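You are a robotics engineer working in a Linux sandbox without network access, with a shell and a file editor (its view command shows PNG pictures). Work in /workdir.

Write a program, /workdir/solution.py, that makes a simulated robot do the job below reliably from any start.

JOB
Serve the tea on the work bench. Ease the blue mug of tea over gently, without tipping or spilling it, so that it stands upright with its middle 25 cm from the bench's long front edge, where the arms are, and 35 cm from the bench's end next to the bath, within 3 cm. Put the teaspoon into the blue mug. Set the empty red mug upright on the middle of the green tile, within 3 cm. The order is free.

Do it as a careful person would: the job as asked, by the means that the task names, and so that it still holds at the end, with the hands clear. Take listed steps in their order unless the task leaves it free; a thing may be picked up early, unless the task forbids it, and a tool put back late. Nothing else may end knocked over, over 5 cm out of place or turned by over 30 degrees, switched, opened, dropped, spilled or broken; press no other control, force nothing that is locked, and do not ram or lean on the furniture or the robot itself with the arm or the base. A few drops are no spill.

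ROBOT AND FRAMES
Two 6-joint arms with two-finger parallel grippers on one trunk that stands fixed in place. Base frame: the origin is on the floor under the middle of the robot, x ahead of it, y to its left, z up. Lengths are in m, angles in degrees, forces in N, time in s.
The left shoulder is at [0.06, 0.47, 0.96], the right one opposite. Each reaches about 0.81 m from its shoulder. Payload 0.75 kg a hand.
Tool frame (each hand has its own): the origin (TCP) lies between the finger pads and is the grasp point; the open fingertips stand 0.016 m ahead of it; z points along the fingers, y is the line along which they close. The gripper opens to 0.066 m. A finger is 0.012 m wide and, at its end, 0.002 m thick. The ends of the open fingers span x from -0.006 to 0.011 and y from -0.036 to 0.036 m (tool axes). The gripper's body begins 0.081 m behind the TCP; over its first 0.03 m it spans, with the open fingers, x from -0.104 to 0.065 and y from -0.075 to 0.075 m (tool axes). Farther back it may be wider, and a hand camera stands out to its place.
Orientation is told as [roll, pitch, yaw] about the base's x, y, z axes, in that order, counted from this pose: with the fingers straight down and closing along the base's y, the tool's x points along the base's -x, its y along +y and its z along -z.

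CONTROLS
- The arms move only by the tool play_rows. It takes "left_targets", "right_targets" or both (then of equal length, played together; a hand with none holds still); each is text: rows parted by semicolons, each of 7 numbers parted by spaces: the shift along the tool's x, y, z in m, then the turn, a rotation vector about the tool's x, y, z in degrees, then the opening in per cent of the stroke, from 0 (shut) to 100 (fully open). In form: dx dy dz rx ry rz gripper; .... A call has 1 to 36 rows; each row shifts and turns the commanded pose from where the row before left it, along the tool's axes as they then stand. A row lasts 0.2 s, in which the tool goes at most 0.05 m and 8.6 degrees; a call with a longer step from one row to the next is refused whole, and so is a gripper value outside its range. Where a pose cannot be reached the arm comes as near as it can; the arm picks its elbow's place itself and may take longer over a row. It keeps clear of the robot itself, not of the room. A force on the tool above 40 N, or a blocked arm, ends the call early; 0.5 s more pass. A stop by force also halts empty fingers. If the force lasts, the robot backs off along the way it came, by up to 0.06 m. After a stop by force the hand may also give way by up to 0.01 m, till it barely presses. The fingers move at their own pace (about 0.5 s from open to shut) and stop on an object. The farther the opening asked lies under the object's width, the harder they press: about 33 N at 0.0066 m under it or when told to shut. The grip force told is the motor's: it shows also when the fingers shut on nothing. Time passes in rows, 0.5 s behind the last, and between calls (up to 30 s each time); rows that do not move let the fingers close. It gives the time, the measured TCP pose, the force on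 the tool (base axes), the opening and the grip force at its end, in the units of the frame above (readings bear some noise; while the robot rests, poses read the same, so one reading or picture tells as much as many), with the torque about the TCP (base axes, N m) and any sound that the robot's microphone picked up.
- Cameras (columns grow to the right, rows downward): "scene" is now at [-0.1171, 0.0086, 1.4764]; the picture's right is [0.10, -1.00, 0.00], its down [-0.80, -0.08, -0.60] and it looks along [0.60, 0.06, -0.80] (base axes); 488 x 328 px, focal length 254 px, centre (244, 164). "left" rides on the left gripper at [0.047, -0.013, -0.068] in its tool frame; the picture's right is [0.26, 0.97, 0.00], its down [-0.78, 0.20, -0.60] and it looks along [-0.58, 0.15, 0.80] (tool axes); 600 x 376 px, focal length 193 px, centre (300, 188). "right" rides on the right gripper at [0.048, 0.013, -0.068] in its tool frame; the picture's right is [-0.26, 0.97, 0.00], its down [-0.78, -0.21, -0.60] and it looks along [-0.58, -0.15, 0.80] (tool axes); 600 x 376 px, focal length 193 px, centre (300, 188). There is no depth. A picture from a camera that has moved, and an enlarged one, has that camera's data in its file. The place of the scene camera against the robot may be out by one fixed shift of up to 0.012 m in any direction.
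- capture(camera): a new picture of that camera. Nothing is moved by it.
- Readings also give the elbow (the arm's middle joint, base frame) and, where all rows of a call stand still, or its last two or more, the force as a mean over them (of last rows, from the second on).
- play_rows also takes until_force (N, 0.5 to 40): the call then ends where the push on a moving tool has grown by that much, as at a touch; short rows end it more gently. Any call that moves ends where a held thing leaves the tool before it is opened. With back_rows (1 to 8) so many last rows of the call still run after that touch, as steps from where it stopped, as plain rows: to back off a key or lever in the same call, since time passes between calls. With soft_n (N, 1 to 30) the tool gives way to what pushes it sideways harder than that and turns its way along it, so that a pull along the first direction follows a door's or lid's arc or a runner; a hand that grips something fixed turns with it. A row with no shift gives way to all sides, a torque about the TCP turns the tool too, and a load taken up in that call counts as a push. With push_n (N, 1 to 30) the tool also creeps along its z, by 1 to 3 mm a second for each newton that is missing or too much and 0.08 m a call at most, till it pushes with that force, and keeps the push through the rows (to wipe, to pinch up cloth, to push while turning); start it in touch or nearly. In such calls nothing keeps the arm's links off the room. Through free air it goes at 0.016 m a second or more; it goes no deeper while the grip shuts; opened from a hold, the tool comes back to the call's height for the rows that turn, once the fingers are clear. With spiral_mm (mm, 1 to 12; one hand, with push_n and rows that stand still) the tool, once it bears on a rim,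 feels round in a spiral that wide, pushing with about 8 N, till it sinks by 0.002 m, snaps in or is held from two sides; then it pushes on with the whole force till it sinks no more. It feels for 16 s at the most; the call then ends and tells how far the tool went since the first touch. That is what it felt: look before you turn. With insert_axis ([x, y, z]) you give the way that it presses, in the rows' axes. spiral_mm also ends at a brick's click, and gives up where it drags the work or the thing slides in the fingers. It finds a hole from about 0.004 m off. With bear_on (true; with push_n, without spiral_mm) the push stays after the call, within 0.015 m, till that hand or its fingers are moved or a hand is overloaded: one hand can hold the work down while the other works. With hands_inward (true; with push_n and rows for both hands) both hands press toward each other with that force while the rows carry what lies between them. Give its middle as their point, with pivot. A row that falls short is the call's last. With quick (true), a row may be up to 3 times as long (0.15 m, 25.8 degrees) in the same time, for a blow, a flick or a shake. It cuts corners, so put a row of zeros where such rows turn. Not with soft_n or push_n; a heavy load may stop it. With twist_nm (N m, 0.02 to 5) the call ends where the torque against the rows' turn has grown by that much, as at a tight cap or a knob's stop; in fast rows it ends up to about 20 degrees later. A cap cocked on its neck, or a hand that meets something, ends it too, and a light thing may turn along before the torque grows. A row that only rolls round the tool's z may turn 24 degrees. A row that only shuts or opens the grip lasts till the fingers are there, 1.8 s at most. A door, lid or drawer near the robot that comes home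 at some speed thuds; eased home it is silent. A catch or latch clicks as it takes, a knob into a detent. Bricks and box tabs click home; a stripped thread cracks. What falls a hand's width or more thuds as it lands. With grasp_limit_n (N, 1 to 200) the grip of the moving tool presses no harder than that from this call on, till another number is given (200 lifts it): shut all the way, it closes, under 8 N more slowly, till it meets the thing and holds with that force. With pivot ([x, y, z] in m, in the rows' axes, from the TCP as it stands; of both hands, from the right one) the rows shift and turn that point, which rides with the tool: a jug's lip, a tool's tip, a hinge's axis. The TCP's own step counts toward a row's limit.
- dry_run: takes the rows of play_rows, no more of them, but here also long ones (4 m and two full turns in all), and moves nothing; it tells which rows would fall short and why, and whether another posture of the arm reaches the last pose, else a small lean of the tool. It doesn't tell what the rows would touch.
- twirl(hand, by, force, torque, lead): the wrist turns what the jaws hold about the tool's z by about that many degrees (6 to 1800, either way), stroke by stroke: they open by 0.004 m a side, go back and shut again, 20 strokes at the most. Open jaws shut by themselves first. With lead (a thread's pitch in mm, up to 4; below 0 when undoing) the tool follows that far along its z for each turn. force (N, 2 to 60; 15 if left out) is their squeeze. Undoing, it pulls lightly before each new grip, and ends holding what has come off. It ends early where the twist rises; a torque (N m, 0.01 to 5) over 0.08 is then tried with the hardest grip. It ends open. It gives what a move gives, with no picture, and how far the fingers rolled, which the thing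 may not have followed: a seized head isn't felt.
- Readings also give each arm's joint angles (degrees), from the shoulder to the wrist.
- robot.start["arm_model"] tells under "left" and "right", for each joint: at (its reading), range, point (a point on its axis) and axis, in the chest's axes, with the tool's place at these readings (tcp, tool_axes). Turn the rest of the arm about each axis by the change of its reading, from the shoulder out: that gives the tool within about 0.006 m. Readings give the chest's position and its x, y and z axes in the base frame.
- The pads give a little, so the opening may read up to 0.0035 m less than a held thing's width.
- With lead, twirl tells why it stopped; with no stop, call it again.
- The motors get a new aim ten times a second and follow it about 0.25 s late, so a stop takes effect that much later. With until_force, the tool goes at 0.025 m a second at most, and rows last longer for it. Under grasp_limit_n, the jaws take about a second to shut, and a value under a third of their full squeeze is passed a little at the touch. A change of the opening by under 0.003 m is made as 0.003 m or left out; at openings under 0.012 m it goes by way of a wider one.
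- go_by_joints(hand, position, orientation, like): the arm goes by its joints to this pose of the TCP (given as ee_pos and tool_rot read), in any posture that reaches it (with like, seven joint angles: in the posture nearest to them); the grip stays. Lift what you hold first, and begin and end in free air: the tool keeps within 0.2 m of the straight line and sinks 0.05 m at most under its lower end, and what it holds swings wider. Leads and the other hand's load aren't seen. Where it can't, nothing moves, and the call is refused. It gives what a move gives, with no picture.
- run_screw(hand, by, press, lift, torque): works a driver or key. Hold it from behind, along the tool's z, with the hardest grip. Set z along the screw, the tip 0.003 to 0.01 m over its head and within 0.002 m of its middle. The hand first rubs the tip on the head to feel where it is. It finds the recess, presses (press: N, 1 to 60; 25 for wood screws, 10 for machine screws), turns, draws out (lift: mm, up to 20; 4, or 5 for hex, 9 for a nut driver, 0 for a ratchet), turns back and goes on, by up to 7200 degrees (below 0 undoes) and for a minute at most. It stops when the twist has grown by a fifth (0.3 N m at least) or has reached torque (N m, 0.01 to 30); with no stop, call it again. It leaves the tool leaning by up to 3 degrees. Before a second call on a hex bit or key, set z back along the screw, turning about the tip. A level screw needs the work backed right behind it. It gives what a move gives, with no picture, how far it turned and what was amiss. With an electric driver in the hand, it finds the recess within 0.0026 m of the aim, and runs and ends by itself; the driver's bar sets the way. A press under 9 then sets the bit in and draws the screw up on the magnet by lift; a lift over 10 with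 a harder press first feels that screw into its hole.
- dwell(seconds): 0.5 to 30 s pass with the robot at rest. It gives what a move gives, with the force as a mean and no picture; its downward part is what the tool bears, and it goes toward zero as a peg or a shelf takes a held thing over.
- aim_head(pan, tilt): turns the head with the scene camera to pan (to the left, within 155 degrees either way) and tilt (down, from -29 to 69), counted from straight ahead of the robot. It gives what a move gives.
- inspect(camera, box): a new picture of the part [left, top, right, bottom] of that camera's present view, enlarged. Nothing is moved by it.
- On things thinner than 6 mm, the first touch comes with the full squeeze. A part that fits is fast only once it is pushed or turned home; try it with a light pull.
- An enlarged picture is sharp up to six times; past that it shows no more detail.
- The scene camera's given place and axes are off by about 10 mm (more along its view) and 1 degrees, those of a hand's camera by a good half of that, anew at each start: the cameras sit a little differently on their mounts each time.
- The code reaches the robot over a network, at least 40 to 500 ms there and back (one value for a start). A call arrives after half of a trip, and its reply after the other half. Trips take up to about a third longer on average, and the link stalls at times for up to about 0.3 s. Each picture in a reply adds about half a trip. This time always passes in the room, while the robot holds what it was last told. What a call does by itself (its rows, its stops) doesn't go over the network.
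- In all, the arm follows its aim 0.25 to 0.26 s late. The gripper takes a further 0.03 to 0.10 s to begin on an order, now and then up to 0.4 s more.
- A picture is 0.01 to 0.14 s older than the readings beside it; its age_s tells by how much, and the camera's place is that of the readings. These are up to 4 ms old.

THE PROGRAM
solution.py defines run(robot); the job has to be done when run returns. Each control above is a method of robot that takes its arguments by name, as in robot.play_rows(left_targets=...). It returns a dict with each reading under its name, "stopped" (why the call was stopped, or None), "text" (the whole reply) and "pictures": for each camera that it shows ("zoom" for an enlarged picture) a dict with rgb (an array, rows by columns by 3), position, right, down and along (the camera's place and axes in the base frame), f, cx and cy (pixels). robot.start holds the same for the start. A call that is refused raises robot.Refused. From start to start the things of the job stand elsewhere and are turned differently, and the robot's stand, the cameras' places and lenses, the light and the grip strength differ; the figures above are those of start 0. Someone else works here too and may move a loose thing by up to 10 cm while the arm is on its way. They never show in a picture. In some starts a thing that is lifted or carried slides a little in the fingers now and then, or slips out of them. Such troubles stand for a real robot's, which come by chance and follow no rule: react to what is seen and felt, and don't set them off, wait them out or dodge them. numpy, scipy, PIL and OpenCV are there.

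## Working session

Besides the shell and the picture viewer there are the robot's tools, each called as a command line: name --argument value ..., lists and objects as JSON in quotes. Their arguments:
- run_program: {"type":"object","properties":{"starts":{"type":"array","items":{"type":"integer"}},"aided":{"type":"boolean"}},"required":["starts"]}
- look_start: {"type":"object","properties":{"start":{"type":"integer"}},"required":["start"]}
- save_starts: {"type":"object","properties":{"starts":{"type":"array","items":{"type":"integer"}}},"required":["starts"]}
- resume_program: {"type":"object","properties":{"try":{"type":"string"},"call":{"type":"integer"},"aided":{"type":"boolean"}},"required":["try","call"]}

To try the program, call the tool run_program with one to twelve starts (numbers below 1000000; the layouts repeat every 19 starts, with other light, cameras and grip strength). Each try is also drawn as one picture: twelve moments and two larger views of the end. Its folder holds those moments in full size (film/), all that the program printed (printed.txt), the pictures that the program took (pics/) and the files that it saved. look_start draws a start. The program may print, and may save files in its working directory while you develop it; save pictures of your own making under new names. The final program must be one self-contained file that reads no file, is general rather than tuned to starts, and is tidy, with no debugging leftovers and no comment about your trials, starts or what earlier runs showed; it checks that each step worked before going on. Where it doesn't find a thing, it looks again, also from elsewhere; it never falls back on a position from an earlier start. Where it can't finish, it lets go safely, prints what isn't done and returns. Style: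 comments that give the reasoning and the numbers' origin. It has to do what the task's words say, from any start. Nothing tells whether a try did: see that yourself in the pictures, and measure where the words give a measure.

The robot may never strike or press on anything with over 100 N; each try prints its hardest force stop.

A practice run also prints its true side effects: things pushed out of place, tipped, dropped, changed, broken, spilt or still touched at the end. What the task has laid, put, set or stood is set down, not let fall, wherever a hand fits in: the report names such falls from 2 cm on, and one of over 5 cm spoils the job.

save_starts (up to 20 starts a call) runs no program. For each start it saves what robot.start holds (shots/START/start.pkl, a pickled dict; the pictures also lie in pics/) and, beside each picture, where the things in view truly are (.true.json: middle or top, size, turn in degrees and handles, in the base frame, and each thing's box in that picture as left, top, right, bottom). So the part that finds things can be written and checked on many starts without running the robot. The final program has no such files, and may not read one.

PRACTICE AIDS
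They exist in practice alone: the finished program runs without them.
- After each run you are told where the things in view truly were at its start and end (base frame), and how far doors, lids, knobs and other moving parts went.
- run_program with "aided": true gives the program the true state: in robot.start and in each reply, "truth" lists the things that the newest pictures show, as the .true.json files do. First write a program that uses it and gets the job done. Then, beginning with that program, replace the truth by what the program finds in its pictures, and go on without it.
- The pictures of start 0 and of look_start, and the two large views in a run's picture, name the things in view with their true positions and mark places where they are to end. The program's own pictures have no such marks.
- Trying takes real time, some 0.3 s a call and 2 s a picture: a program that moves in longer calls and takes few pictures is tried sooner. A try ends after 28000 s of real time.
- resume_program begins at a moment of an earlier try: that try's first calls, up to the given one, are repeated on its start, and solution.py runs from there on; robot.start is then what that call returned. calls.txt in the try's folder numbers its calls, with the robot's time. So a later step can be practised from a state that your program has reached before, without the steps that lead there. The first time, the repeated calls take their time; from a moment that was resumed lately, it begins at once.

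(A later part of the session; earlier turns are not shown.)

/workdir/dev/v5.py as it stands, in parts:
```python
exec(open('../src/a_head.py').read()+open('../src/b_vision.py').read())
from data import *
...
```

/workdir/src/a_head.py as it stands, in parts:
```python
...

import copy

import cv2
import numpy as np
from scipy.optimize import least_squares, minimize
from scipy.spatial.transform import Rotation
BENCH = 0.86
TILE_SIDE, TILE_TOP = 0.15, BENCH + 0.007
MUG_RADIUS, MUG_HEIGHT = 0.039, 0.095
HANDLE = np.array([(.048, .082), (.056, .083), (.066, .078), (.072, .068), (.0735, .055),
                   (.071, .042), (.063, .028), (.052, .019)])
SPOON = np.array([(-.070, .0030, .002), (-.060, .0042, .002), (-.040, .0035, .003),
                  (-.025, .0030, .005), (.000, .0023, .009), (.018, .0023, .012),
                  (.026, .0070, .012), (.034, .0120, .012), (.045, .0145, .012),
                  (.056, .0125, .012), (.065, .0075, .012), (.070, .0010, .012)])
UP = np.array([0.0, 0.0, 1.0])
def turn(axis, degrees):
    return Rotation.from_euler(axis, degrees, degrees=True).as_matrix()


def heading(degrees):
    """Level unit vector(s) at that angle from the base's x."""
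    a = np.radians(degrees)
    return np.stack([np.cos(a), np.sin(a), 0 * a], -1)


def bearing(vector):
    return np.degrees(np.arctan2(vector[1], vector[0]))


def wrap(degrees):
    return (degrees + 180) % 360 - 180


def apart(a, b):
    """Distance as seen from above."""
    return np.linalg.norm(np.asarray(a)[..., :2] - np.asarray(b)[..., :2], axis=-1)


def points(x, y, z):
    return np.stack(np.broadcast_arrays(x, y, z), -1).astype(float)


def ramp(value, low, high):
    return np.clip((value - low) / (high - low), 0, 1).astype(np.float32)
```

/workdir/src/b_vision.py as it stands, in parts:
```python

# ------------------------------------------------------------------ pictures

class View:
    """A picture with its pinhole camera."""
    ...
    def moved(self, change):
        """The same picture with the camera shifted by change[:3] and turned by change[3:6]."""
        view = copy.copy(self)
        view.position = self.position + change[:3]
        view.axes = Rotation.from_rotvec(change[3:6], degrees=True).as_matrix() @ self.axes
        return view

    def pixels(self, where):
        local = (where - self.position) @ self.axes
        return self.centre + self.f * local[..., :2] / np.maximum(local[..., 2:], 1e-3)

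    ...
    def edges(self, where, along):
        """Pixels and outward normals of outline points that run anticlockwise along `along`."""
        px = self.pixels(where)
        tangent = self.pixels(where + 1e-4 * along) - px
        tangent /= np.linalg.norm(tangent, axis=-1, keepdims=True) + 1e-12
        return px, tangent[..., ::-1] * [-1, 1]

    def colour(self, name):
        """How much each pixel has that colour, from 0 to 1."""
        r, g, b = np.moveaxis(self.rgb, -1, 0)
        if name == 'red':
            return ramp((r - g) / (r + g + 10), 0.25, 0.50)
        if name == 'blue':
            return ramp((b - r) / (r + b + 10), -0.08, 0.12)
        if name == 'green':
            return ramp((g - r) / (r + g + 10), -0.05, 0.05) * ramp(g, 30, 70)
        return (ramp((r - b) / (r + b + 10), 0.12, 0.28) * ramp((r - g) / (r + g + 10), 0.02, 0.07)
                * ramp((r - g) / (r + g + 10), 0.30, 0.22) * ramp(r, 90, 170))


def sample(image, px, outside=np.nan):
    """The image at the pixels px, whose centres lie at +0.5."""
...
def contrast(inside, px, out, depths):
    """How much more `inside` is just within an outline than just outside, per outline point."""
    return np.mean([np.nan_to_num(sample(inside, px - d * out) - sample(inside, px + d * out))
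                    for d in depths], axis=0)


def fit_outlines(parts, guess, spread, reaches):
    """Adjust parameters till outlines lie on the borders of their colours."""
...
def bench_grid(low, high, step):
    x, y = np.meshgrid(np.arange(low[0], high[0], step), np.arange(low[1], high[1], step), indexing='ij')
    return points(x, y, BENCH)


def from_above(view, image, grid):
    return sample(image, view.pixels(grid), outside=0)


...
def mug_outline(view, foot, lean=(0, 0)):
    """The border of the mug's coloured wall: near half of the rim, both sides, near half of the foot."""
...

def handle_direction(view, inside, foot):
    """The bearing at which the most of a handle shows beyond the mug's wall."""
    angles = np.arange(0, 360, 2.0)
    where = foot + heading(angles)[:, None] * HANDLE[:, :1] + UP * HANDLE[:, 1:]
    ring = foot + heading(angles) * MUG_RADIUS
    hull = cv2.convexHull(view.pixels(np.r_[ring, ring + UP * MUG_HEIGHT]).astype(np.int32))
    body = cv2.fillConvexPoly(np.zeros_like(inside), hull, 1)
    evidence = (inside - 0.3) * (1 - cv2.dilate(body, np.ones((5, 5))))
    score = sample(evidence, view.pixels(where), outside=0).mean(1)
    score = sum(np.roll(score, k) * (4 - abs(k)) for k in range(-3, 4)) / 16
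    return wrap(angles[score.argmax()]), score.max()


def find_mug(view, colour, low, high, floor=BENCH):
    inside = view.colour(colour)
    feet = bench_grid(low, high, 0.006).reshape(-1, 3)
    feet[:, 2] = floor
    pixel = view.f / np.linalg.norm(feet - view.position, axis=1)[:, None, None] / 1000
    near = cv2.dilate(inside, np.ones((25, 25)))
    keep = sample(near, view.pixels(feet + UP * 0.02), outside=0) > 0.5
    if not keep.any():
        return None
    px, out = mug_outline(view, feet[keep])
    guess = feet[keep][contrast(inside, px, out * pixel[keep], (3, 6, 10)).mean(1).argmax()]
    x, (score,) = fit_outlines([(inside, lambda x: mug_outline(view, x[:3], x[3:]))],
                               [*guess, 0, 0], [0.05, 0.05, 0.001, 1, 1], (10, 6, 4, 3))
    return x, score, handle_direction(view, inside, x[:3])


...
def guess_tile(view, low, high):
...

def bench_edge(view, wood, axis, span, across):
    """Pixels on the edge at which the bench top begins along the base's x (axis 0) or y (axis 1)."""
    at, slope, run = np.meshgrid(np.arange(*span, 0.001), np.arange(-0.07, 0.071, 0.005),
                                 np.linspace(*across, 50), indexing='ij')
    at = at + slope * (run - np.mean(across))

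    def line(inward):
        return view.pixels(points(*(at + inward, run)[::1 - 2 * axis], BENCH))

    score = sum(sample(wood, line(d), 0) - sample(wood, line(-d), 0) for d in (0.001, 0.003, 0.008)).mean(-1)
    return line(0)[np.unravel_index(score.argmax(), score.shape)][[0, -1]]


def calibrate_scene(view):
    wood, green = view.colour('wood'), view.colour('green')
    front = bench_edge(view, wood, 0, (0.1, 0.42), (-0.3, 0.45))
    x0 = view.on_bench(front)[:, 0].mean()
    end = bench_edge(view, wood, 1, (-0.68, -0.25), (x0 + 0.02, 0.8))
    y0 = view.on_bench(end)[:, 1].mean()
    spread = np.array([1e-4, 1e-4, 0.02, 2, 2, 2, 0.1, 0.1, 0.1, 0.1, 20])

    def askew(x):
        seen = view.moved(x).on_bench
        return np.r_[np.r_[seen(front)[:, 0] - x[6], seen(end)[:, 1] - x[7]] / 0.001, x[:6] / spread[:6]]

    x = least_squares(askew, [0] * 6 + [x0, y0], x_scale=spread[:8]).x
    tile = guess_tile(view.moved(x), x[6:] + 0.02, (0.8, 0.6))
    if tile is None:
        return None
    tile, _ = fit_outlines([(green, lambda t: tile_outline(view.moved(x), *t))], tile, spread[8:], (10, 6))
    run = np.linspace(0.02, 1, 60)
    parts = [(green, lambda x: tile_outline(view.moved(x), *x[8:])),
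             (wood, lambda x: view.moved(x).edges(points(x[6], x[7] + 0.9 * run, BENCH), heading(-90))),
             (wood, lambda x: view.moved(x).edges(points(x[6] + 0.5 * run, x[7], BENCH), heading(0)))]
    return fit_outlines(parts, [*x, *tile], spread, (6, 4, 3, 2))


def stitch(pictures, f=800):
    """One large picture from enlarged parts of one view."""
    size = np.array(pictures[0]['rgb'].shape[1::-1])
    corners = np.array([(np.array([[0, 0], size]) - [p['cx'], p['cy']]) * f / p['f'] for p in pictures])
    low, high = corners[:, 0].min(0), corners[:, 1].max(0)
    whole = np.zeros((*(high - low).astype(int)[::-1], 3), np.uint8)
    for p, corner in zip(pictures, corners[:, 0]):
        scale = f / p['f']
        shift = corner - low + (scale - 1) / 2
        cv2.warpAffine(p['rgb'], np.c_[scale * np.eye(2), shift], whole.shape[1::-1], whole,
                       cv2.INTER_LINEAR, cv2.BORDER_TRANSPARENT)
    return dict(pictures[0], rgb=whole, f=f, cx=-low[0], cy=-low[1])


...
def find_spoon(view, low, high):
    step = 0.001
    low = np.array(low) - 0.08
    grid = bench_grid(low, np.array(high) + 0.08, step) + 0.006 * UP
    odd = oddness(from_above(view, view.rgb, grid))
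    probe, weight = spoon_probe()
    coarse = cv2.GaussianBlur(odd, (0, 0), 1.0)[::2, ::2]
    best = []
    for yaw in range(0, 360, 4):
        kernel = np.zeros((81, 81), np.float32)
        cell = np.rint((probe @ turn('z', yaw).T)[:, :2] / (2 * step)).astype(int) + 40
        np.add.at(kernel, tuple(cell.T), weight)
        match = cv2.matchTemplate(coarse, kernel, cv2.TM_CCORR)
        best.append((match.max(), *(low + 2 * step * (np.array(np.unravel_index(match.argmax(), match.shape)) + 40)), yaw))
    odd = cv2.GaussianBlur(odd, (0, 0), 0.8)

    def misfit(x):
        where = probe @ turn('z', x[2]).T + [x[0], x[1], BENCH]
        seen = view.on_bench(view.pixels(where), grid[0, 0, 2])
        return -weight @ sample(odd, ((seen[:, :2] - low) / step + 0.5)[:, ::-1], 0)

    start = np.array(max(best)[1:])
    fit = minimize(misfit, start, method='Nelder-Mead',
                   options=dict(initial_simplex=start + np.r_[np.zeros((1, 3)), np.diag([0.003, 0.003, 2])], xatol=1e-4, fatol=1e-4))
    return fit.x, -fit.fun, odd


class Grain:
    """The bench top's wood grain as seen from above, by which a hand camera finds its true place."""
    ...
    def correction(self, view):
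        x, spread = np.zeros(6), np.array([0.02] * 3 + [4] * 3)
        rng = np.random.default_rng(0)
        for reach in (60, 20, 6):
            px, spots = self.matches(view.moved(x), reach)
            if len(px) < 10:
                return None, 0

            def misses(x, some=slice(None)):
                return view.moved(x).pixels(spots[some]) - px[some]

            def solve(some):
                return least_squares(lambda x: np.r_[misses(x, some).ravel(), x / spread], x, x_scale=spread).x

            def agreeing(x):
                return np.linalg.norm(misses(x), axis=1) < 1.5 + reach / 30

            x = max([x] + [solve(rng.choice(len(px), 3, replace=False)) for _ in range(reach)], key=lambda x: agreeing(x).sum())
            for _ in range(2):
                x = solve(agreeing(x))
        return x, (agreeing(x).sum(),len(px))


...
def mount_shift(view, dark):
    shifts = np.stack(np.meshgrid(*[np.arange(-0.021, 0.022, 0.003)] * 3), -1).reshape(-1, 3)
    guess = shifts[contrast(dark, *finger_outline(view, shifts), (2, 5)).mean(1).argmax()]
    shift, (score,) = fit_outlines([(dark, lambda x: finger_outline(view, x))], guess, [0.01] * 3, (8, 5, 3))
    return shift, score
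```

View /workdir/dev/o.png

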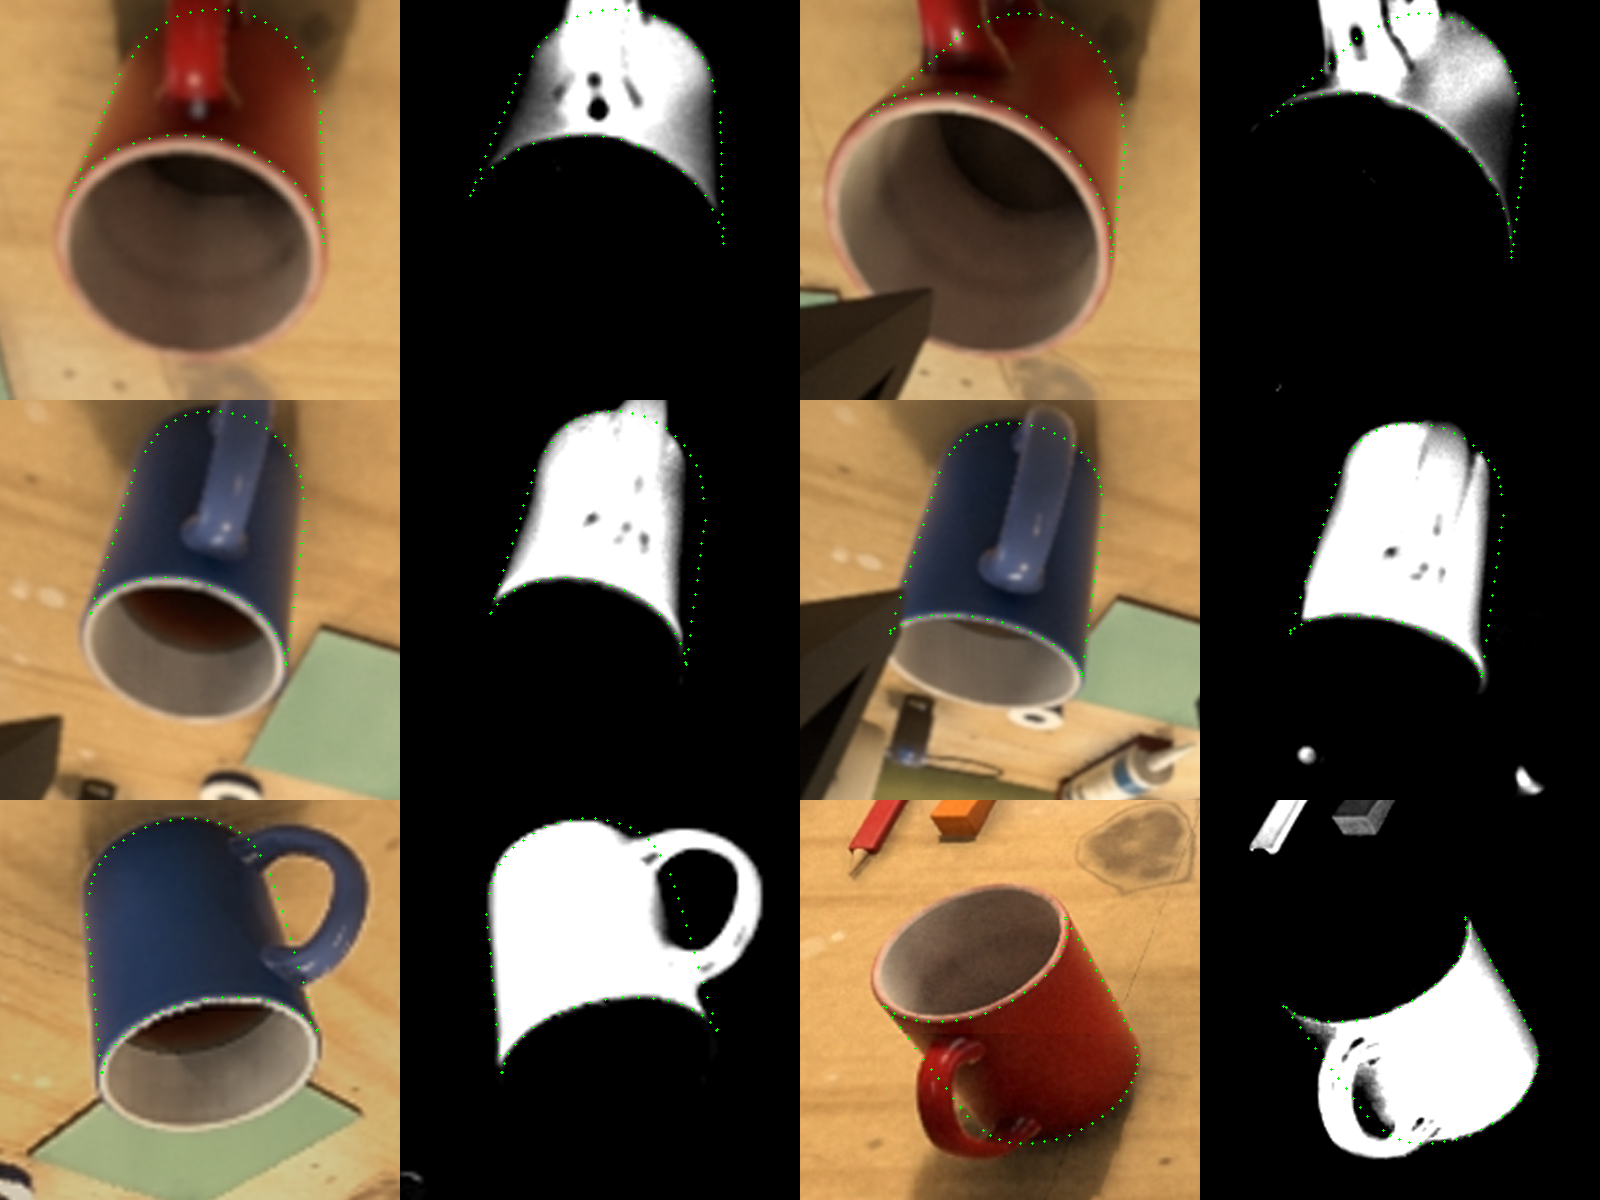

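```bash
cd /workdir/src; python3 - <<'E'
s=open('b_vision.py').read()
s=s.replace("(r + g + 10), 0.25, 0.50)","(r + g + 10), 0.19, 0.40)").replace("(r + b + 10), -0.08, 0.12)","(r + b + 10), -0.14, 0.08)")
a=s.index('def handle_direction'); b=s.index('def bench_edge')
s=s[:a]+'''def handle_bearing(view, inside, foot):
    """The bearing at which the most of a handle shows beyond the mug's wall, and how well it shows."""
    angles = np.arange(0, 360, 2.0)
    where = foot + heading(angles)[:, None] * HANDLE[:, :1] + UP * HANDLE[:, 1:]
    ring = foot + heading(angles) * MUG_RADIUS
    hull = cv2.convexHull(view.pixels(np.r_[ring, ring + UP * MUG_HEIGHT]).astype(np.int32))
    beyond = 1 - cv2.dilate(cv2.fillConvexPoly(np.zeros_like(inside), hull, 1), np.ones((5, 5)))
    score = sample((inside - 0.3) * beyond, view.pixels(where), outside=0).mean(1)
    score = gaussian_filter1d(score, 2, mode='wrap') + 0.1 * gaussian_filter1d(score, 15, mode='wrap')
    return wrap(angles[score.argmax()]), score.max()


def find_mug(view, colour, low, high, tile):
    inside = view.colour(colour)

    def match(feet):
        px, out = mug_outline(view, feet)
        millimetre = view.f / np.linalg.norm(feet - view.position, axis=1)[:, None, None] / 1000
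        return contrast(inside, px, out * millimetre, (2, 4, 7)).mean(1)

    feet = bench_grid(low, high, 0.005).reshape(-1, 3)
    feet = feet[sample(cv2.dilate(inside, np.ones((25, 25))), view.pixels(feet + UP * 0.05), outside=0) > 0.5]
    if not len(feet):
        return None
    feet[tile.gap(feet) < 0, 2] = TILE_TOP
    x, _ = fit_outlines([(inside, lambda x: mug_outline(view, x[:3], x[3:]))],
                        [*feet[match(feet).argmax()], 0, 0], [0.05, 0.05, 0.001, 1, 1], (10, 6, 4, 3))
    score = match(x[None, :3])[0]
    note(colour, 'mug', x, 'score %.2f' % score, 'handle %.0f %.2f' % handle_bearing(view, inside, x[:3]))
    if score < 0.3:
        return None
    return Mug(x[:3], *handle_bearing(view, inside, x[:3]))


def tile_outline(view, middle, yaw):
    sides = yaw + np.repeat([0, 90, 180, 270], 16)
    along = heading(sides + 90)
    where = (heading(sides) + along * np.tile(np.linspace(-0.93, 0.93, 16), 4)[:, None]) * (TILE_SIDE / 2 - 0.001)
    return view.edges(where + points(middle[..., :1], middle[..., 1:2], TILE_TOP), along)


def find_tile(view, low, high):
    green = view.colour('green')
    grid = bench_grid(low, high, 0.005)
    share = cv2.blur(from_above(view, green, grid), (25, 25))
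    middles = grid[share > max(0.2, 0.6 * share.max())]
    if not len(middles):
        return None
    yaws = np.arange(0, 90, 5)
    match = np.array([contrast(green, *tile_outline(view, middles, yaw), (3, 7)).mean(1) for yaw in yaws])
    i, j = np.unravel_index(match.argmax(), match.shape)
    x, (score,) = fit_outlines([(green, lambda x: tile_outline(view, x[:2], x[2]))],
                               [*middles[j, :2], yaws[i]], [0.1, 0.1, 20], (8, 5, 3))
    note('tile', x, 'score %.2f' % score)
    return Tile(points(x[0], x[1], TILE_TOP), x[2]) if score > 0.3 else None


'''+s[b:]
a=s.index('    tile = guess_tile('); b=s.index('def stitch')
s=s[:a]+'''    tile = find_tile(view.moved(x), x[6:] + 0.02, FAR_CORNER)
    if tile is None:
        return None
    run = np.linspace(0.02, 1, 60)
    parts = [(green, lambda x: tile_outline(view.moved(x), x[8:10], x[10])),
             (wood, lambda x: view.moved(x).edges(points(x[6], x[7] + 0.9 * run, BENCH), heading(-90))),
             (wood, lambda x: view.moved(x).edges(points(x[6] + 0.5 * run, x[7], BENCH), heading(0)))]
    x, scores = fit_outlines(parts, [*x, *tile.at[:2], tile.yaw], spread, (6, 4, 3, 2))
    note('calibration', x, np.array(scores))
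    return (x[:6], x[6:8]) if min(scores) > 0.35 else None


'''+s[b:]
s=s.replace("    return fit.x, -fit.fun, odd\n","    note('spoon', fit.x, 'score %.2f' % -fit.fun)\n    return Spoon(points(*fit.x[:2], BENCH), fit.x[2]) if -fit.fun > 0.45 else None\n")
s=s.replace("                return None, 0\n","                return None\n").replace("        return x, (agreeing(x).sum(),len(px))\n","        note('grain', agreeing(x).sum(), 'of', len(px))\n        return x if agreeing(x).sum() >= max(12, len(px) / 2) else None\n")
s=s.replace("    return shift, score\n","    note('mount', shift, 'score %.2f' % score)\n    return shift if score > 0.7 else None\n")
open('b_vision.py','w').write(s)
s=open('a_head.py').read()
s=s.replace("import copy\n","import copy\nimport itertools\nfrom collections import namedtuple\n").replace("from scipy.optimize","from scipy.ndimage import gaussian_filter1d\nfrom scipy.optimize")
s=s.replace("UP = np","FAR_CORNER = (0.75, 0.6)\nUP = np")
s+='''
def note(*what):  # DEV
    with np.printoptions(precision=4, suppress=True, linewidth=200):  # DEV
        print('  ', *what)  # DEV


class Setback(Exception):
    """A step did not work out; the hand withdraws and the bench is looked over anew."""


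class Mug(namedtuple('Mug', 'at yaw handle_seen')):
    """`at` is the middle of its foot, `yaw` the bearing of its handle."""

    def gap(self, where):
        side = np.minimum(apart(where, self.at) - MUG_RADIUS, apart(where, self.at + 0.06 * heading(self.yaw)) - 0.018)
        return np.maximum(side, where[..., 2] - self.at[2] - MUG_HEIGHT)


class Tile(namedtuple('Tile', 'at yaw')):
    def gap(self, where):
        beyond = np.abs((where - self.at) @ turn('z', self.yaw))[..., :2] - TILE_SIDE / 2
        side = np.linalg.norm(np.maximum(beyond, 0), axis=-1) + np.minimum(beyond.max(-1), 0)
        return np.maximum(side, where[..., 2] - TILE_TOP)


class Spoon(namedtuple('Spoon', 'at yaw')):
    """`at` is on the bench under its middle, `yaw` the bearing of its bowl."""

    def gap(self, where):
        u = np.linspace(-0.07, 0.07, 15)
        side = apart(where[..., None, :], self.at + u[:, None] * heading(self.yaw)) - np.interp(u, *SPOON.T[:2])
        return np.maximum(side.min(-1), where[..., 2] - BENCH - 0.015)

'''
open('a_head.py','w').write(s)
E
cat > c_hand.py <<'E'


# ------------------------------------------------------------------ hands

DOWN = np.diag([-1.0, 1.0, -1.0])
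UPPER_ARM, FOREARM, WRIST_TO_TCP = 0.306, 0.300, 0.200
REACH = 0.58
CLEAR = BENCH + 0.19


class Pose(namedtuple('Pose', 'at axes')):
    def shifted(self, by):
        return Pose(self.at + by, self.axes)

    def backed(self, distance):
        return self.shifted(-distance * self.axes[:, 2])


def tool_pose(at, azimuth, lean):
    """Fingers leaning from straight down toward `azimuth`; at a lean above 0 the camera is underneath."""
    return Pose(np.array(at, float), turn('z', azimuth) @ turn('y', -lean) @ DOWN)


def rotation_between(a, b):
    return Rotation.from_matrix(a.T @ b).as_rotvec(degrees=True)


def between(a, b, share):
    turned = Rotation.from_rotvec(share * rotation_between(a.axes, b.axes), degrees=True).as_matrix()
    return Pose(a.at + share * (b.at - a.at), a.axes @ turned)


def hand_shape():
    """Points on the outside of the gripper, in the tool frame."""
    fingers = [(x * (0.006 + 0.25 * back), y * (0.022 + min(0.46 * back, 0.025)), 0.016 - back)
               for back in (0, 0.025, 0.05, 0.075) for x in (-1, 1) for y in (-1, 1)]
    rail = [(x, y, -0.081) for x in (-0.035, 0, 0.035) for y in np.linspace(-0.075, 0.075, 7)]
    stalks = [(x, y, z) for x, z in ((-0.104, -0.081), (-0.07, -0.081), (0.065, -0.06)) for y in (-0.025, 0, 0.025)]
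    return np.array(fingers + rail + stalks)


HAND_SHAPE = hand_shape()


def room(poses, things):
    """The least gap between the gripper at any of these poses and any of these things."""
    where = np.array([pose.at + HAND_SHAPE @ pose.axes.T for pose in poses])
    return min([thing.gap(where).min() for thing in things if thing is not None], default=1)


class Hand:
    def __init__(self, robot, side):
        self.robot, self.side = robot, side
        sign = 1 if side == 'left' else -1
        self.shoulder = np.array([0.06, 0.47 * sign, 0.96])
        self.home = Pose(np.array([0.28, 0.5 * sign, 1.16]), DOWN)
        self.reply = robot.start
        self.aim, self.opening = self.read(), 100
        self.offset, self.twist = np.zeros(3), np.eye(3)
        view = View(robot.start['pictures'][side])
        self.camera = copy.copy(view)
        self.camera.position = (view.position - self.aim.at) @ self.aim.axes
        self.camera.axes = self.aim.axes.T @ view.axes
        self.brightest, self.calibrated = view.rgb.max(2), False

    def read(self):
        axes = Rotation.from_euler('xyz', self.reply[self.side + '_tool_rot'], degrees=True).as_matrix()
        return Pose(np.array(self.reply[self.side + '_ee_pos']), axes @ DOWN)

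    @property
    def pose(self):
        read = self.read()
        return Pose(read.at + self.offset, read.axes @ self.twist)

    @property
    def width(self):
        return self.reply[self.side + '_width']

    def as_read(self, pose):
        return Pose(pose.at - self.offset, pose.axes @ self.twist.T)

    def azimuth(self, where):
        return bearing(where - self.shoulder)

    def forearm_axes(self, pose):
        to_wrist = pose.backed(WRIST_TO_TCP).at - self.shoulder
        span = np.linalg.norm(to_wrist)
        bend = np.arccos(min((FOREARM ** 2 + span ** 2 - UPPER_ARM ** 2) / (2 * FOREARM * span), 1))
        return turn('z', bearing(to_wrist)) @ turn('y', np.degrees(np.arccos(to_wrist[2] / span) + bend))

    def wrist_angles(self, pose):
        return Rotation.from_matrix(self.forearm_axes(pose).T @ pose.axes).as_euler('ZYZ', degrees=True)

    def reaches(self, poses):
        for pose in poses:
            if not 0.2 < np.linalg.norm(pose.backed(WRIST_TO_TCP).at - self.shoulder) < REACH:
                return False
            roll, bend, spin = self.wrist_angles(pose)
            if abs(roll) > 150 or not 18 < bend < 120 or abs(spin) > 166:
                return False
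        return True

    def play(self, aims, opening=None, **options):
        """One row per aim; the opening changes evenly along them. Returns why it stopped early, if it did."""
        openings = np.linspace(self.opening, self.opening if opening is None else opening, len(aims) + 1)[1:]
        for first in range(0, len(aims), 36):
            rows, at = [], self.aim
            for aim, percent in zip(aims[first:first + 36], openings[first:]):
                rows.append(' '.join('%.5f' % v for v in (*(aim.at - at.at) @ at.axes, *rotation_between(at.axes, aim.axes), percent)))
                at = aim
            self.reply = self.robot.play_rows(**{self.side + '_targets': ';'.join(rows)}, **options)
            self.aim, self.opening = at, percent
            note(self.side, 't', self.reply['time_s'], len(rows), 'rows aim', at.at, 'lag', ((self.read().at - at.at) * 1000).round(), rotation_between(at.axes, self.read().axes).round(1), 'F', self.reply[self.side + '_wrist_force'], 'w', self.width, self.reply['stopped'] or '')
            if self.reply['stopped']:
                self.aim = self.read()
                return self.reply['stopped']
        return None

    def line(self, aim, step):
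        count = max(np.linalg.norm(aim.at - self.aim.at) / step, np.linalg.norm(rotation_between(self.aim.axes, aim.axes)) / 6)
        return [between(self.aim, aim, share) for share in np.linspace(0, 1, int(count) + 2)[1:]]

    def aim_for(self, pose):
        """The command that brings the hand to `pose` if it goes on trailing as it does now."""
        wanted, read = self.as_read(pose), self.read()
        return Pose(self.aim.at + wanted.at - read.at, wanted.axes @ read.axes.T @ self.aim.axes)

    def must(self, stopped):
        if stopped:
            raise Setback(f'the {self.side} hand was stopped: {stopped}')

    def move(self, pose, step=0.015, opening=None, **options):
        self.must(self.play(self.line(self.aim_for(pose), step), opening, **options))

    def settle(self, pose, within=0.002, tries=3):
        for _ in range(tries):
            if np.linalg.norm(self.pose.at - pose.at) < within and np.linalg.norm(rotation_between(self.pose.axes, pose.axes)) < 2:
                break
            self.move(pose, 0.006)

    def travel(self, pose, step=0.04, opening=None):
        """Through free air: straight, the wrist's joints turning evenly, so that none meets its stop."""
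        a, b = self.aim, self.as_read(pose)
        start, end = self.wrist_angles(a), self.wrist_angles(b)
        forearms = [Pose(p.at, self.forearm_axes(p)) for p in (a, b)]
        for count in itertools.count(1):
            aims = []
            for share in np.linspace(0, 1, count + 1):
                at, forearm = between(*forearms, share)
                aims.append(Pose(at, forearm @ Rotation.from_euler('ZYZ', start + share * (end - start), degrees=True).as_matrix()))
            if np.linalg.norm(b.at - a.at) < step * count and all(
                    np.linalg.norm(rotation_between(p.axes, q.axes)) < 200 * step for p, q in zip(aims, aims[1:])):
                break
        self.must(self.play(aims[1:], opening))

    def grip(self, opening, rows=3):
        self.play([self.aim] * rows, opening)
        self.must(self.play([self.aim] * 2))

    def touch_down(self, depth, force):
        """Sink by `depth` at most, a millimetre a row, till something bears the hand."""
        return self.play(self.line(self.aim.shifted(-depth * UP), 0.001), until_force=force)

    def withdraw(self):
        if self.pose.at[2] < CLEAR - 0.03:
            if self.opening < 30:
                self.grip(36, rows=4)
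            self.play(self.line(self.aim_for(self.pose.backed(0.06)), 0.012))
            self.play(self.line(self.aim.shifted(max(CLEAR - self.pose.at[2], 0) * UP), 0.03))
        self.offset, self.twist = np.zeros(3), np.eye(3)
        self.travel(self.home, opening=100)

    def look(self, grain):
        """A picture whose camera is placed by the bench's grain; this also tells where the hand truly is."""
        view = View(self.robot.capture(camera=self.side)['pictures'][self.side])
        if not self.calibrated and self.opening == 100:
            self.brightest = np.maximum(self.brightest, view.rgb.max(2))
            shift = mount_shift(self.camera, ramp(self.brightest, 170, 70))
            if shift is not None:
                self.camera.position, self.calibrated = self.camera.position + shift, True
        pose = self.pose
        view.position, view.axes = pose.at + pose.axes @ self.camera.position, pose.axes @ self.camera.axes
        change = grain.correction(view)
        if change is None:
            raise Setback(f'the {self.side} camera does not recognise the bench')
        view = view.moved(change)
        axes, read = view.axes @ self.camera.axes.T, self.read()
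        self.offset, self.twist = view.position - axes @ self.camera.position - read.at, read.axes.T @ axes
        note(self.side, 'true', self.pose.at, 'offset', (self.offset * 1000).round(1), 'twist', Rotation.from_matrix(axes @ read.axes.T).as_rotvec(degrees=True).round(1))
        return view
E
cat > d_job.py <<'E'


# ------------------------------------------------------------------ the job

GRIP_ON_SPOON = -0.022
SPOON_LEAN = 5
CARRY = 0.022


def middle(mug):
    return mug.at + 0.008 * heading(mug.yaw)


def path(a, b, bow, step):
    """Points about `step` apart from a to b, bowed sideways by `bow`, starting and ending slowly, with their shares of the way."""
    count = int(1.5 * (apart(a, b) + 2 * abs(bow)) / step) + 3
    share = (1 - np.cos(np.linspace(0, np.pi, count))) / 2
    side = heading(bearing(b - a) + 90)
    return a + share[:, None] * (b - a) + (4 * bow * share * (1 - share))[:, None] * side, share


class TeaService:
    def __init__(self, robot):
        self.robot = robot
        self.left, self.right = Hand(robot, 'left'), Hand(robot, 'right')
        self.things = {}
        self.spoon_given = False

    # -- looking

    def enlarged(self, area, columns, rows):
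        size = np.array(self.wide.rgb.shape[1::-1])
        px = np.clip(self.wide.pixels(area), 0, size)
        low, high = px.min(0), px.max(0)
        xs, ys = np.linspace(low[0], high[0], columns + 1), np.linspace(low[1], high[1], rows + 1)
        boxes = [[int(xs[i]), int(ys[j]), int(np.ceil(xs[i + 1])), int(np.ceil(ys[j + 1]))] for i in range(columns) for j in range(rows)]
        return View(stitch([self.robot.inspect(camera='scene', box=box)['pictures']['zoom'] for box in boxes]))

    def overview(self):
        return self.enlarged(points([0.14, 0.14, 0.85, 0.85], [-0.6, 0.6, -0.6, 0.6], BENCH), 3, 2)

    def learn_bench(self):
        for pan, tilt in ((0, 48), (-8, 44), (8, 52)):
            self.robot.aim_head(pan=pan, tilt=tilt)
            self.wide = View(self.robot.capture(camera='scene')['pictures']['scene'])
            view = self.overview()
            found = calibrate_scene(view)
            if found:
                self.scene_change, self.corner = found
                self.goal = points(*(self.corner + [0.25, 0.35]), BENCH)
                return view.moved(self.scene_change)
        return None

    def find(self, name, view, near=None):
        low, high = (self.corner, FAR_CORNER) if near is None else (near[:2] - 0.12, near[:2] + 0.12)
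        if name == 'tile':
            return find_tile(view, low, high)
        if name == 'spoon':
            return find_spoon(view, np.maximum(low, self.corner), np.minimum(high, (0.65, 0.35)))
        return find_mug(view, name, low, high, self.things['tile'])

    def survey(self, view):
        self.grain = Grain(view, self.corner, (0.85, 0.65))
        for name in ('tile', 'red', 'blue', 'spoon'):
            self.things[name] = self.find(name, view)

    def others(self, *names):
        return [thing for name, thing in self.things.items() if name not in names and thing is not None]

    def confirm(self, hand, name):
        """Look at a thing with the hand's camera and make sure that it has stayed where it was."""
        before = self.things[name]
        thing = self.find(name, hand.look(self.grain), before.at)
        if thing is None or apart(thing.at, before.at) > 0.012 or name == 'spoon' and abs(wrap(thing.yaw - before.yaw)) > 10:
            raise Setback(f'the {name} is not where it was')
        if name != 'spoon' and thing.handle_seen < min(before.handle_seen, 0.2):
            thing = before._replace(at=thing.at)
        self.things[name] = thing
        return thing

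    def inspect_mug(self, hand, name):
        """Look steeply down on a mug, from where its handle shows."""
        at = self.things[name].at
        azimuth = hand.azimuth(at)
        for height, lean, back in ((0.21, 10, 0.08), (0.19, 20, 0.08), (0.18, 30, 0.09), (0.18, 40, 0.12)):
            pose = tool_pose(at + height * UP - back * heading(azimuth), azimuth, lean)
            if hand.reaches([pose]):
                break
        hand.travel(pose)
        return self.confirm(hand, name)

    def approach(self, hand, name, grasp_at, back):
        """Come to `back` short of the grasp that grasp_at(thing) gives, looking and correcting on the way."""
        ready = grasp_at(self.things[name]).backed(back)
        hand.travel(ready.shifted(max(CLEAR - 0.01 - ready.at[2], 0) * UP))
        self.confirm(hand, name)
        for _ in range(2):
            ready = grasp_at(self.things[name]).backed(back)
            hand.move(ready)
            hand.settle(ready)
            self.confirm(hand, name)
        if not hand.calibrated:
            raise Setback(f'the {hand.side} fingertips cannot be made out')
        return grasp_at(self.things[name])

    # -- the red mug

    @staticmethod
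    def rim_grasp(foot, azimuth, side, lean):
        at = foot + 0.037 * heading(azimuth + 90 * side) + 0.082 * UP + (0.003 + 0.00012 * lean) * heading(azimuth)
        return tool_pose(at, azimuth, lean)

    def plan_red(self):
        mug, tile, plans = self.things['red'], self.things['tile'], []
        blue = self.others('red', 'tile')
        for hand, lean, side, skew, bow in itertools.product((self.left, self.right), (15, 25, 35), (1, -1), (0, 25, -25, 50, -50), (0, 0.05, -0.05, 0.1, -0.1)):
            azimuth = hand.azimuth(mug.at) + skew
            if abs(wrap(azimuth + 90 * side - mug.yaw)) < 55:
                continue
            swing = wrap(hand.azimuth(tile.at) - hand.azimuth(mug.at))
            feet, shares = path(mug.at, tile.at - 0.008 * heading(mug.yaw + swing), bow, 0.04)
            poses = [self.rim_grasp(foot, azimuth + share * swing, side, lean) for foot, share in zip(feet, shares)]
            if not hand.reaches([poses[0].backed(0.1), poses[0], poses[-1], poses[-1].shifted(0.05 * UP)]):
                continue
            gaps = [room(poses, blue)] + [(thing.gap(feet + 0.02 * UP) - MUG_RADIUS).min() for thing in blue if isinstance(thing, Mug)]
            cost = (hand is self.right) * 20 + lean + abs(skew) / 3 + 200 * abs(bow) + 3000 * max(0.03 - min(gaps), 0)
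            plans.append((cost, len(plans), min(gaps), hand, azimuth, side, lean, swing, bow))
        return min(plans)[2:] if plans else None

    def set_red(self):
        self.inspect_mug(self.plan_red()[1], 'red')
        gap, hand, azimuth, side, lean, swing, bow = self.plan_red()
        note('plan red', gap, hand.side, azimuth, side, lean, swing, bow)
        grasp = self.approach(hand, 'red', lambda mug: self.rim_grasp(mug.at, azimuth, side, lean), 0.07)
        hand.move(grasp.backed(0.04), opening=42)
        hand.settle(grasp.backed(0.04), 0.003, 2)
        hand.move(grasp, 0.005)
        hand.settle(grasp, 0.003, 2)
        hand.grip(0)
        if not 0.003 < hand.width < 0.012:
            raise Setback('the red mug is not in the fingers')
        mug, tile = self.things['red'], self.things['tile']
        held = hand.pose
        up = (BENCH + CARRY - mug.at[2]) * UP
        hand.move(held.shifted(up), 0.005)
        hand.settle(held.shifted(up), 0.003, 2)
        target = tile.at - 0.008 * heading(mug.yaw + swing)
        self.shift_mug(hand, mug.at + up, points(*target[:2], BENCH + CARRY), swing, bow, 0.012)
        area = tile.at + points([-0.17, -0.17, 0.17, 0.17], [-0.2, 0.2, -0.2, 0.2], 0)
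        find_tile(self.enlarged(area, 1, 1).moved(self.scene_change), tile.at[:2] - 0.2, tile.at[:2] + 0.2)
        note('holding'); self.find('red', hand.look(self.grain), target)
        hand.touch_down(0.034, 6)
        note('down'); self.find('red', hand.look(self.grain), target)
        hand.grip(42, rows=5)

    def shift_mug(self, hand, start, end, swing, bow, step):
        """Take the held mug's foot from start to end, turning it by `swing`, with the hand kept at its height."""
        held = hand.pose
        feet, shares = path(start, end, bow, step)
        poses = [Pose(foot + turn('z', share * swing) @ (held.at - start), turn('z', share * swing) @ held.axes)
                 for foot, share in zip(feet, shares)]
        for first in range(0, len(poses) - 1, 12):
            wanted, lag = hand.as_read(poses[first]), hand.aim_for(poses[first])
            aims = []
            for pose in map(hand.as_read, poses[first + 1:first + 13]):
                aims.append(Pose(pose.at + lag.at - wanted.at, pose.axes @ wanted.axes.T @ lag.axes))
            hand.must(hand.play(aims))
            if hand.width < 0.003:
                raise Setback('the mug has slipped from the fingers')
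        hand.settle(poses[-1], 0.004, 1)

    # -- the blue mug

    @staticmethod
    def handle_grasp(foot, yaw, lean):
        return tool_pose(foot + 0.068 * heading(yaw) + 0.067 * UP, yaw + 180, lean)

    def plan_blue(self):
        mug, plans = self.things['blue'], []
        for hand, part, lean, swing, bow in itertools.product((self.left, self.right), (1, 0.6, 0.3), (40, 30), (0, 15, -15, 30, -30, 45, -45, 60, -60), (0, 0.02, -0.02, 0.05, -0.05, 0.1, -0.1)):
            end = mug.at + part * (self.goal - 0.008 * heading(mug.yaw + swing) - mug.at)
            grasp = self.handle_grasp(mug.at, mug.yaw, lean)
            last = self.handle_grasp(end, mug.yaw + swing, lean)
            if not hand.reaches([grasp, grasp.backed(0.1), last, last.backed(0.06)]):
                continue
            feet, shares = path(mug.at, end, bow, 0.03)
            poses = [self.handle_grasp(foot, mug.yaw + share * swing, lean) for foot, share in zip(feet, shares)]
            gaps = [room(poses, self.others('blue'))]
            for thing in self.others('blue'):
                gap = thing.gap(feet) - MUG_RADIUS
                gaps.append((gap + (1 - np.minimum(apart(feet, mug.at) / 0.03, 1)) * 0.02).min())
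            cost = 150 * (1 - part) + abs(swing) * (0.5 if part == 1 else 2) + (40 - lean) + 300 * abs(bow) + 3000 * max(0.02 - min(gaps), 0)
            plans.append((cost, len(plans), min(gaps), hand, lean, end, swing, bow))
        return min(plans)[2:] if plans else None

    def ease_blue(self):
        first = self.plan_blue()[1]
        self.inspect_mug(first, 'blue')
        gap, hand, lean, end, swing, bow = self.plan_blue()
        note('plan blue', gap, hand.side, lean, end, swing, bow)
        if hand is not first:
            first.withdraw()
        yaw = self.things['blue'].yaw
        grasp = self.approach(hand, 'blue', lambda mug: self.handle_grasp(mug.at, yaw, lean), 0.07)
        hand.move(grasp, 0.008, opening=70)
        hand.settle(grasp)
        mug = self.confirm(hand, 'blue')
        hand.settle(self.handle_grasp(mug.at, yaw, lean))
        hand.grip(0, rows=7)
        if not 0.005 < hand.width < 0.018:
            raise Setback("the blue mug's handle is not in the fingers")
        note('gripped'); self.find('blue', hand.look(self.grain), mug.at)
        self.shift_mug(hand, mug.at, end + 0.002 * UP, swing, bow, 0.008)
        note('slid'); self.find('blue', hand.look(self.grain), end)
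        hand.grip(60, rows=8)

    # -- the spoon

    @staticmethod
    def spoon_grasp(spoon, lean):
        """Fingertips on the bench on both sides of the handle, the bowl away from the camera."""
        pose = tool_pose(spoon.at + GRIP_ON_SPOON * heading(spoon.yaw) + 0.001 * UP, spoon.yaw, lean)
        return pose.shifted(-pose.axes @ [0.003, 0, 0.016])

    def plan_spoon(self):
        spoon, mug, hand = self.things['spoon'], self.things['blue'], self.right
        grasps = []
        for lean, skew in itertools.product((5, 15, 0), (0, 8, -8, 16, -16)):
            pose = self.spoon_grasp(spoon, lean)
            pose = Pose(pose.at, turn('z', skew) @ pose.axes)
            if hand.reaches([pose, pose.backed(0.06)]):
                gap = room([pose], self.others('spoon', 'tile'))
                grasps.append((abs(lean - 5) + 3 * abs(skew) + 3000 * max(0.015 - gap, 0), len(grasps), gap, lean, skew))
        dips = []
        for skew in (35, 45, 25, 60, -35, -50):
            azimuth = hand.azimuth(mug.at) + skew
            pose = tool_pose(mug.at + 0.115 * UP, azimuth + 180, -65)
            if hand.reaches([pose, pose.shifted(0.12 * UP)]):
                dips.append((len(dips) + 3000 * max(0.02 - room([pose], self.others('spoon', 'blue')), 0), azimuth))
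        if grasps and dips:
            return (*min(grasps)[2:], min(dips)[1])
        return None

    def give_spoon(self):
        hand = self.right
        gap, lean, skew, azimuth = self.plan_spoon()
        note('plan spoon', gap, lean, skew, azimuth)

        def grasp_at(spoon):
            pose = self.spoon_grasp(spoon, lean)
            return Pose(pose.at, turn('z', skew) @ pose.axes)

        grasp = self.approach(hand, 'spoon', grasp_at, 0.05)
        hand.move(grasp.shifted(0.016 * UP), 0.008, opening=38)
        hand.move(grasp.shifted(0.008 * UP), 0.003)
        note('low'); hand.look(self.grain)
        touched = hand.touch_down(0.02, 7)
        note('touched'); hand.look(self.grain)
        hand.grip(0)
        spoon = self.things['spoon']
        held = hand.pose
        tip = (spoon.at + 0.07 * heading(spoon.yaw) + 0.012 * UP - held.at) @ held.axes
        note('tip', tip)
        hand.move(held.shifted(0.04 * UP), 0.008)
        hand.look(self.grain)
        if hand.width < 0.0005:
            raise Setback('the spoon is not in the fingers')
        hand.move(held.shifted(0.15 * UP), 0.02)
        mug = self.things['blue']
        axes = tool_pose(mug.at, azimuth + 180, lean - 75).axes

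        def with_tip_at(where):
            return Pose(where - axes @ tip, axes)

        above = with_tip_at(mug.at - 0.012 * heading(azimuth) + (MUG_HEIGHT + 0.03) * UP)
        hand.travel(above.shifted(-0.12 * heading(azimuth)), 0.03)
        hand.settle(above.shifted(-0.12 * heading(azimuth)), 0.005, 1)
        mug = self.confirm(hand, 'blue')
        above = with_tip_at(mug.at - 0.012 * heading(azimuth) + (MUG_HEIGHT + 0.015) * UP)
        hand.move(above)
        hand.settle(above)
        note('above'); self.find('blue', hand.look(self.grain), mug.at)
        hand.settle(above)
        self.enlarged(mug.at + points([-0.1, -0.1, 0.1, 0.1], [-0.12, 0.1, -0.12, 0.1], [0, 0, 0.2, 0.2]), 1, 1)
        inside = above.shifted(-(MUG_HEIGHT + 0.002) * UP)
        hand.move(between(above, inside, 0.6), 0.008)
        hand.move(inside, 0.005)
        note('inside'); hand.look(self.grain)
        self.enlarged(mug.at + points([-0.1, -0.1, 0.1, 0.1], [-0.12, 0.1, -0.12, 0.1], [0, 0, 0.2, 0.2]), 1, 1)
        hand.grip(30, rows=4)
        self.spoon_given = True

    def serve(self):
        for hand in (self.left, self.right):
            hand.withdraw()
        view = self.learn_bench()
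        for _ in range(8):
            self.survey(view)
            t = self.things
            todo = []
            if apart(middle(t['red']), t['tile'].at) > 0.016:
                todo.append(self.set_red)
            if apart(middle(t['blue']), self.goal) > 0.016:
                todo.append(self.ease_blue)
            if t['spoon']:
                todo.append(self.give_spoon)
            print('state: red off', apart(middle(t['red']), t['tile'].at), 'blue off', apart(middle(t['blue']), self.goal), [j.__name__ for j in todo])
            if not todo:
                break
            try:
                todo[0]()
            except Setback as trouble:
                print('SETBACK', trouble)
            for hand in (self.left, self.right):
                if hand.offset.any() or apart(hand.aim.at, hand.home.at) > 0.01:
                    hand.withdraw()
            view = self.overview().moved(self.scene_change)


def run(robot):
    TeaService(robot).serve()
E
cat > ../dev/build.sh <<'E'
cd /workdir/src; cat a_head.py b_vision.py c_hand.py d_job.py > ../solution.py; cd ..; python3 -c "import solution"
E
sh ../dev/build.sh; wc ../solution.py
```

```text
  952  5189 44826 ../solution.py
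```

run_program --starts '[0]'

```text
start 0: the program ran to its end; ended at 230 s after 172 calls; force stops 1, the hardest at 45 N; side effects: none; picture: runs/008_start0/film.png
truly, at the start (base frame, m): mug middle [0.42, 0.102, 0.907], turned 180.0 degrees; work bench top [0.59, 0.42, 0.86], turned -180.0 degrees; teaspoon middle [0.258, -0.154, 0.867], turned 45.0 degrees; mug middle [0.351, 0.42, 0.907], turned 180.0 degrees; wall tile middle [0.52, 0.25, 0.863], turned -180.0 degrees; roller wheel middle [0.485, -0.28, 0.881], turned to 0.0 degrees (shut 0.0, open 360.0)
truly, at the end (base frame, m): mug middle [0.441, -0.084, 0.907], turned 180.0 degrees; work bench top [0.59, 0.42, 0.86], turned -180.0 degrees; teaspoon middle [0.393, -0.136, 0.867], turned -36.0 degrees; mug middle [0.517, 0.257, 0.914], turned 150.0 degrees; wall tile middle [0.52, 0.25, 0.863], turned -180.0 degrees; levelling wedge middle [0.56, 0.545, 0.868], turned -180.0 degrees; carpenter's pencil middle [0.58, 0.59, 0.863], turned -180.0 degrees; stud finder middle [0.55, 0.69, 0.874], turned -90.0 degrees; roller wheel middle [0.485, -0.28, 0.881], turned to 0.0 degrees (shut 0.0, open 360.0)
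truly, parts that move: roller wheel turns from 0 (shut) to 360 (open) degrees: 0 at the start, 0 to 0 on the way, 0 at the end; stud finder button slides from 0 (shut) to 3 (open) mm: -0 at the start, -0 to -0 on the way, -0 at the end; damp meter button slides from 0 (shut) to 3 (open) mm: -0 at the start, -0 to -0 on the way, -0 at the end; sealant gun trigger turns from 0 (shut) to 19 (open) degrees: -0 at the start, -0 to -0 on the way, -0 at the end; board screw 4 slides from 0 (shut) to 20 (open) mm: 0 at the start, 0 to 0 on the way, 0 at the end; board screw 3 slides from 0 (shut) to 20 (open) mm: 0 at the start, 0 to 0 on the way, 0 at the end
0.  0.  0.1] F [-0.6, -0.3, 0.4] w 0.0064 
   tip [-0.0899  0.0014  0.0105]
   right t 193.1 6 rows aim [ 0.2408 -0.1661  0.9174] lag [ -2.  -3. -10.] [0.5 1.5 0.1] F [-0.6, -0.2, -9.3] w 0.0064 
   grain 68 of 68
   right true [ 0.2349 -0.1535  0.905 ] offset [-4.  16.  -2.4] twist [-0.9  0.9  1.3]
   right t 196.0 6 rows aim [ 0.2427 -0.1626  1.0371] lag [  1.  -1. -11.] [0.7 1.5 0.2] F [1.8, -0.7, -8.4] w 0.0064 
   right t 202.2 26 rows aim [ 0.4409 -0.1894  1.0752] lag [-1. -0.  3.] [ 0.5  0.4 -0.4] F [2.4, 0.5, 5.6] w 0.0064 
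   grain 190 of 193
   right true [ 0.4347 -0.1672  1.0782] offset [-5.3 22.3 -0.4] twist [ 0.7 -1.   1.4]
   blue mug [ 0.4052 -0.0914  0.86    0.0117 -0.147 ] score 0.08 handle 118 -0.11
SETBACK the blue is not where it was
   right t 208.4 21 rows aim [ 0.28 -0.5   1.16] lag [ 2. -1. -8.] [-1.3  1.5 -0.1] F [1.8, 2.1, -9.4] w 0.066 
   tile [ 0.5144  0.2709 -0.0317] score 0.64
   red mug [ 0.5292  0.2714  0.8668  0.9581 -0.1525] score 0.68 handle 154 0.38
   blue mug [ 0.4562 -0.0637  0.8597  0.385  -0.3173] score 0.69 handle 174 -0.01
   spoon [  0.384   -0.1137 322.2792] score 0.79
state: red off 0.008582047618097867 blue off 0.006814542139572371 ['give_spoon']
   plan spoon 0.0006709113356215407 5 0 80.72125802900429
   right t 214.8 11 rows aim [ 0.3645 -0.0985  1.04  ] lag [-1. -4.  0.] [ 0.1  0.3 -0. ] F [-12.0, -16.9, -10.0] w 0.066 
   grain 302 of 321
   right true [ 0.3598 -0.0856  1.0381] offset [-3.5 16.7 -2.1] twist [-0.9  1.4  1.4]
   spoon [  0.3868  -0.1156 322.377 ] score 0.75
   right t 218.5 8 rows aim [ 0.3719 -0.1134  0.9289] lag [-3.  7. 26.] [-2.7  0.7 -0.5] F [-1.0, 6.0, 28.7] w 0.0644 
   right t 220.1 5 rows aim [ 0.3737 -0.1244  0.903 ] lag [-5. 19. 52.] [-6.2  1.2 -1.1] F [0.2, 1.2, 4.6] w 0.0655 stopped in row 4 (right hand): the force on the tool passed its limit at 45 N (the readings are from after the stop); the commanded pose is now the measured one
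SETBACK the right hand was stopped: stopped in row 4 (right hand): the force on the tool passed its limit at 45 N (the readings are from after the stop); the commanded pose is now the measured one
   right t 222.2 6 rows aim [ 0.3627 -0.1056  1.0147] lag [  1.  -2. -16.] [ 1.8 -0.1  0.3] F [-0.6, -1.1, -9.2] w 0.066 
   right t 223.4 2 rows aim [ 0.3627 -0.1056  1.0678] lag [  1.  -2. -11.] [ 1.2 -0.1  0.3] F [-3.1, -5.2, -9.6] w 0.066 
   right t 226.4 11 rows aim [ 0.28 -0.5   1.16] lag [ 1. -2. -6.] [-0.9  1.1  0. ] F [1.2, -0.2, -8.6] w 0.066
```

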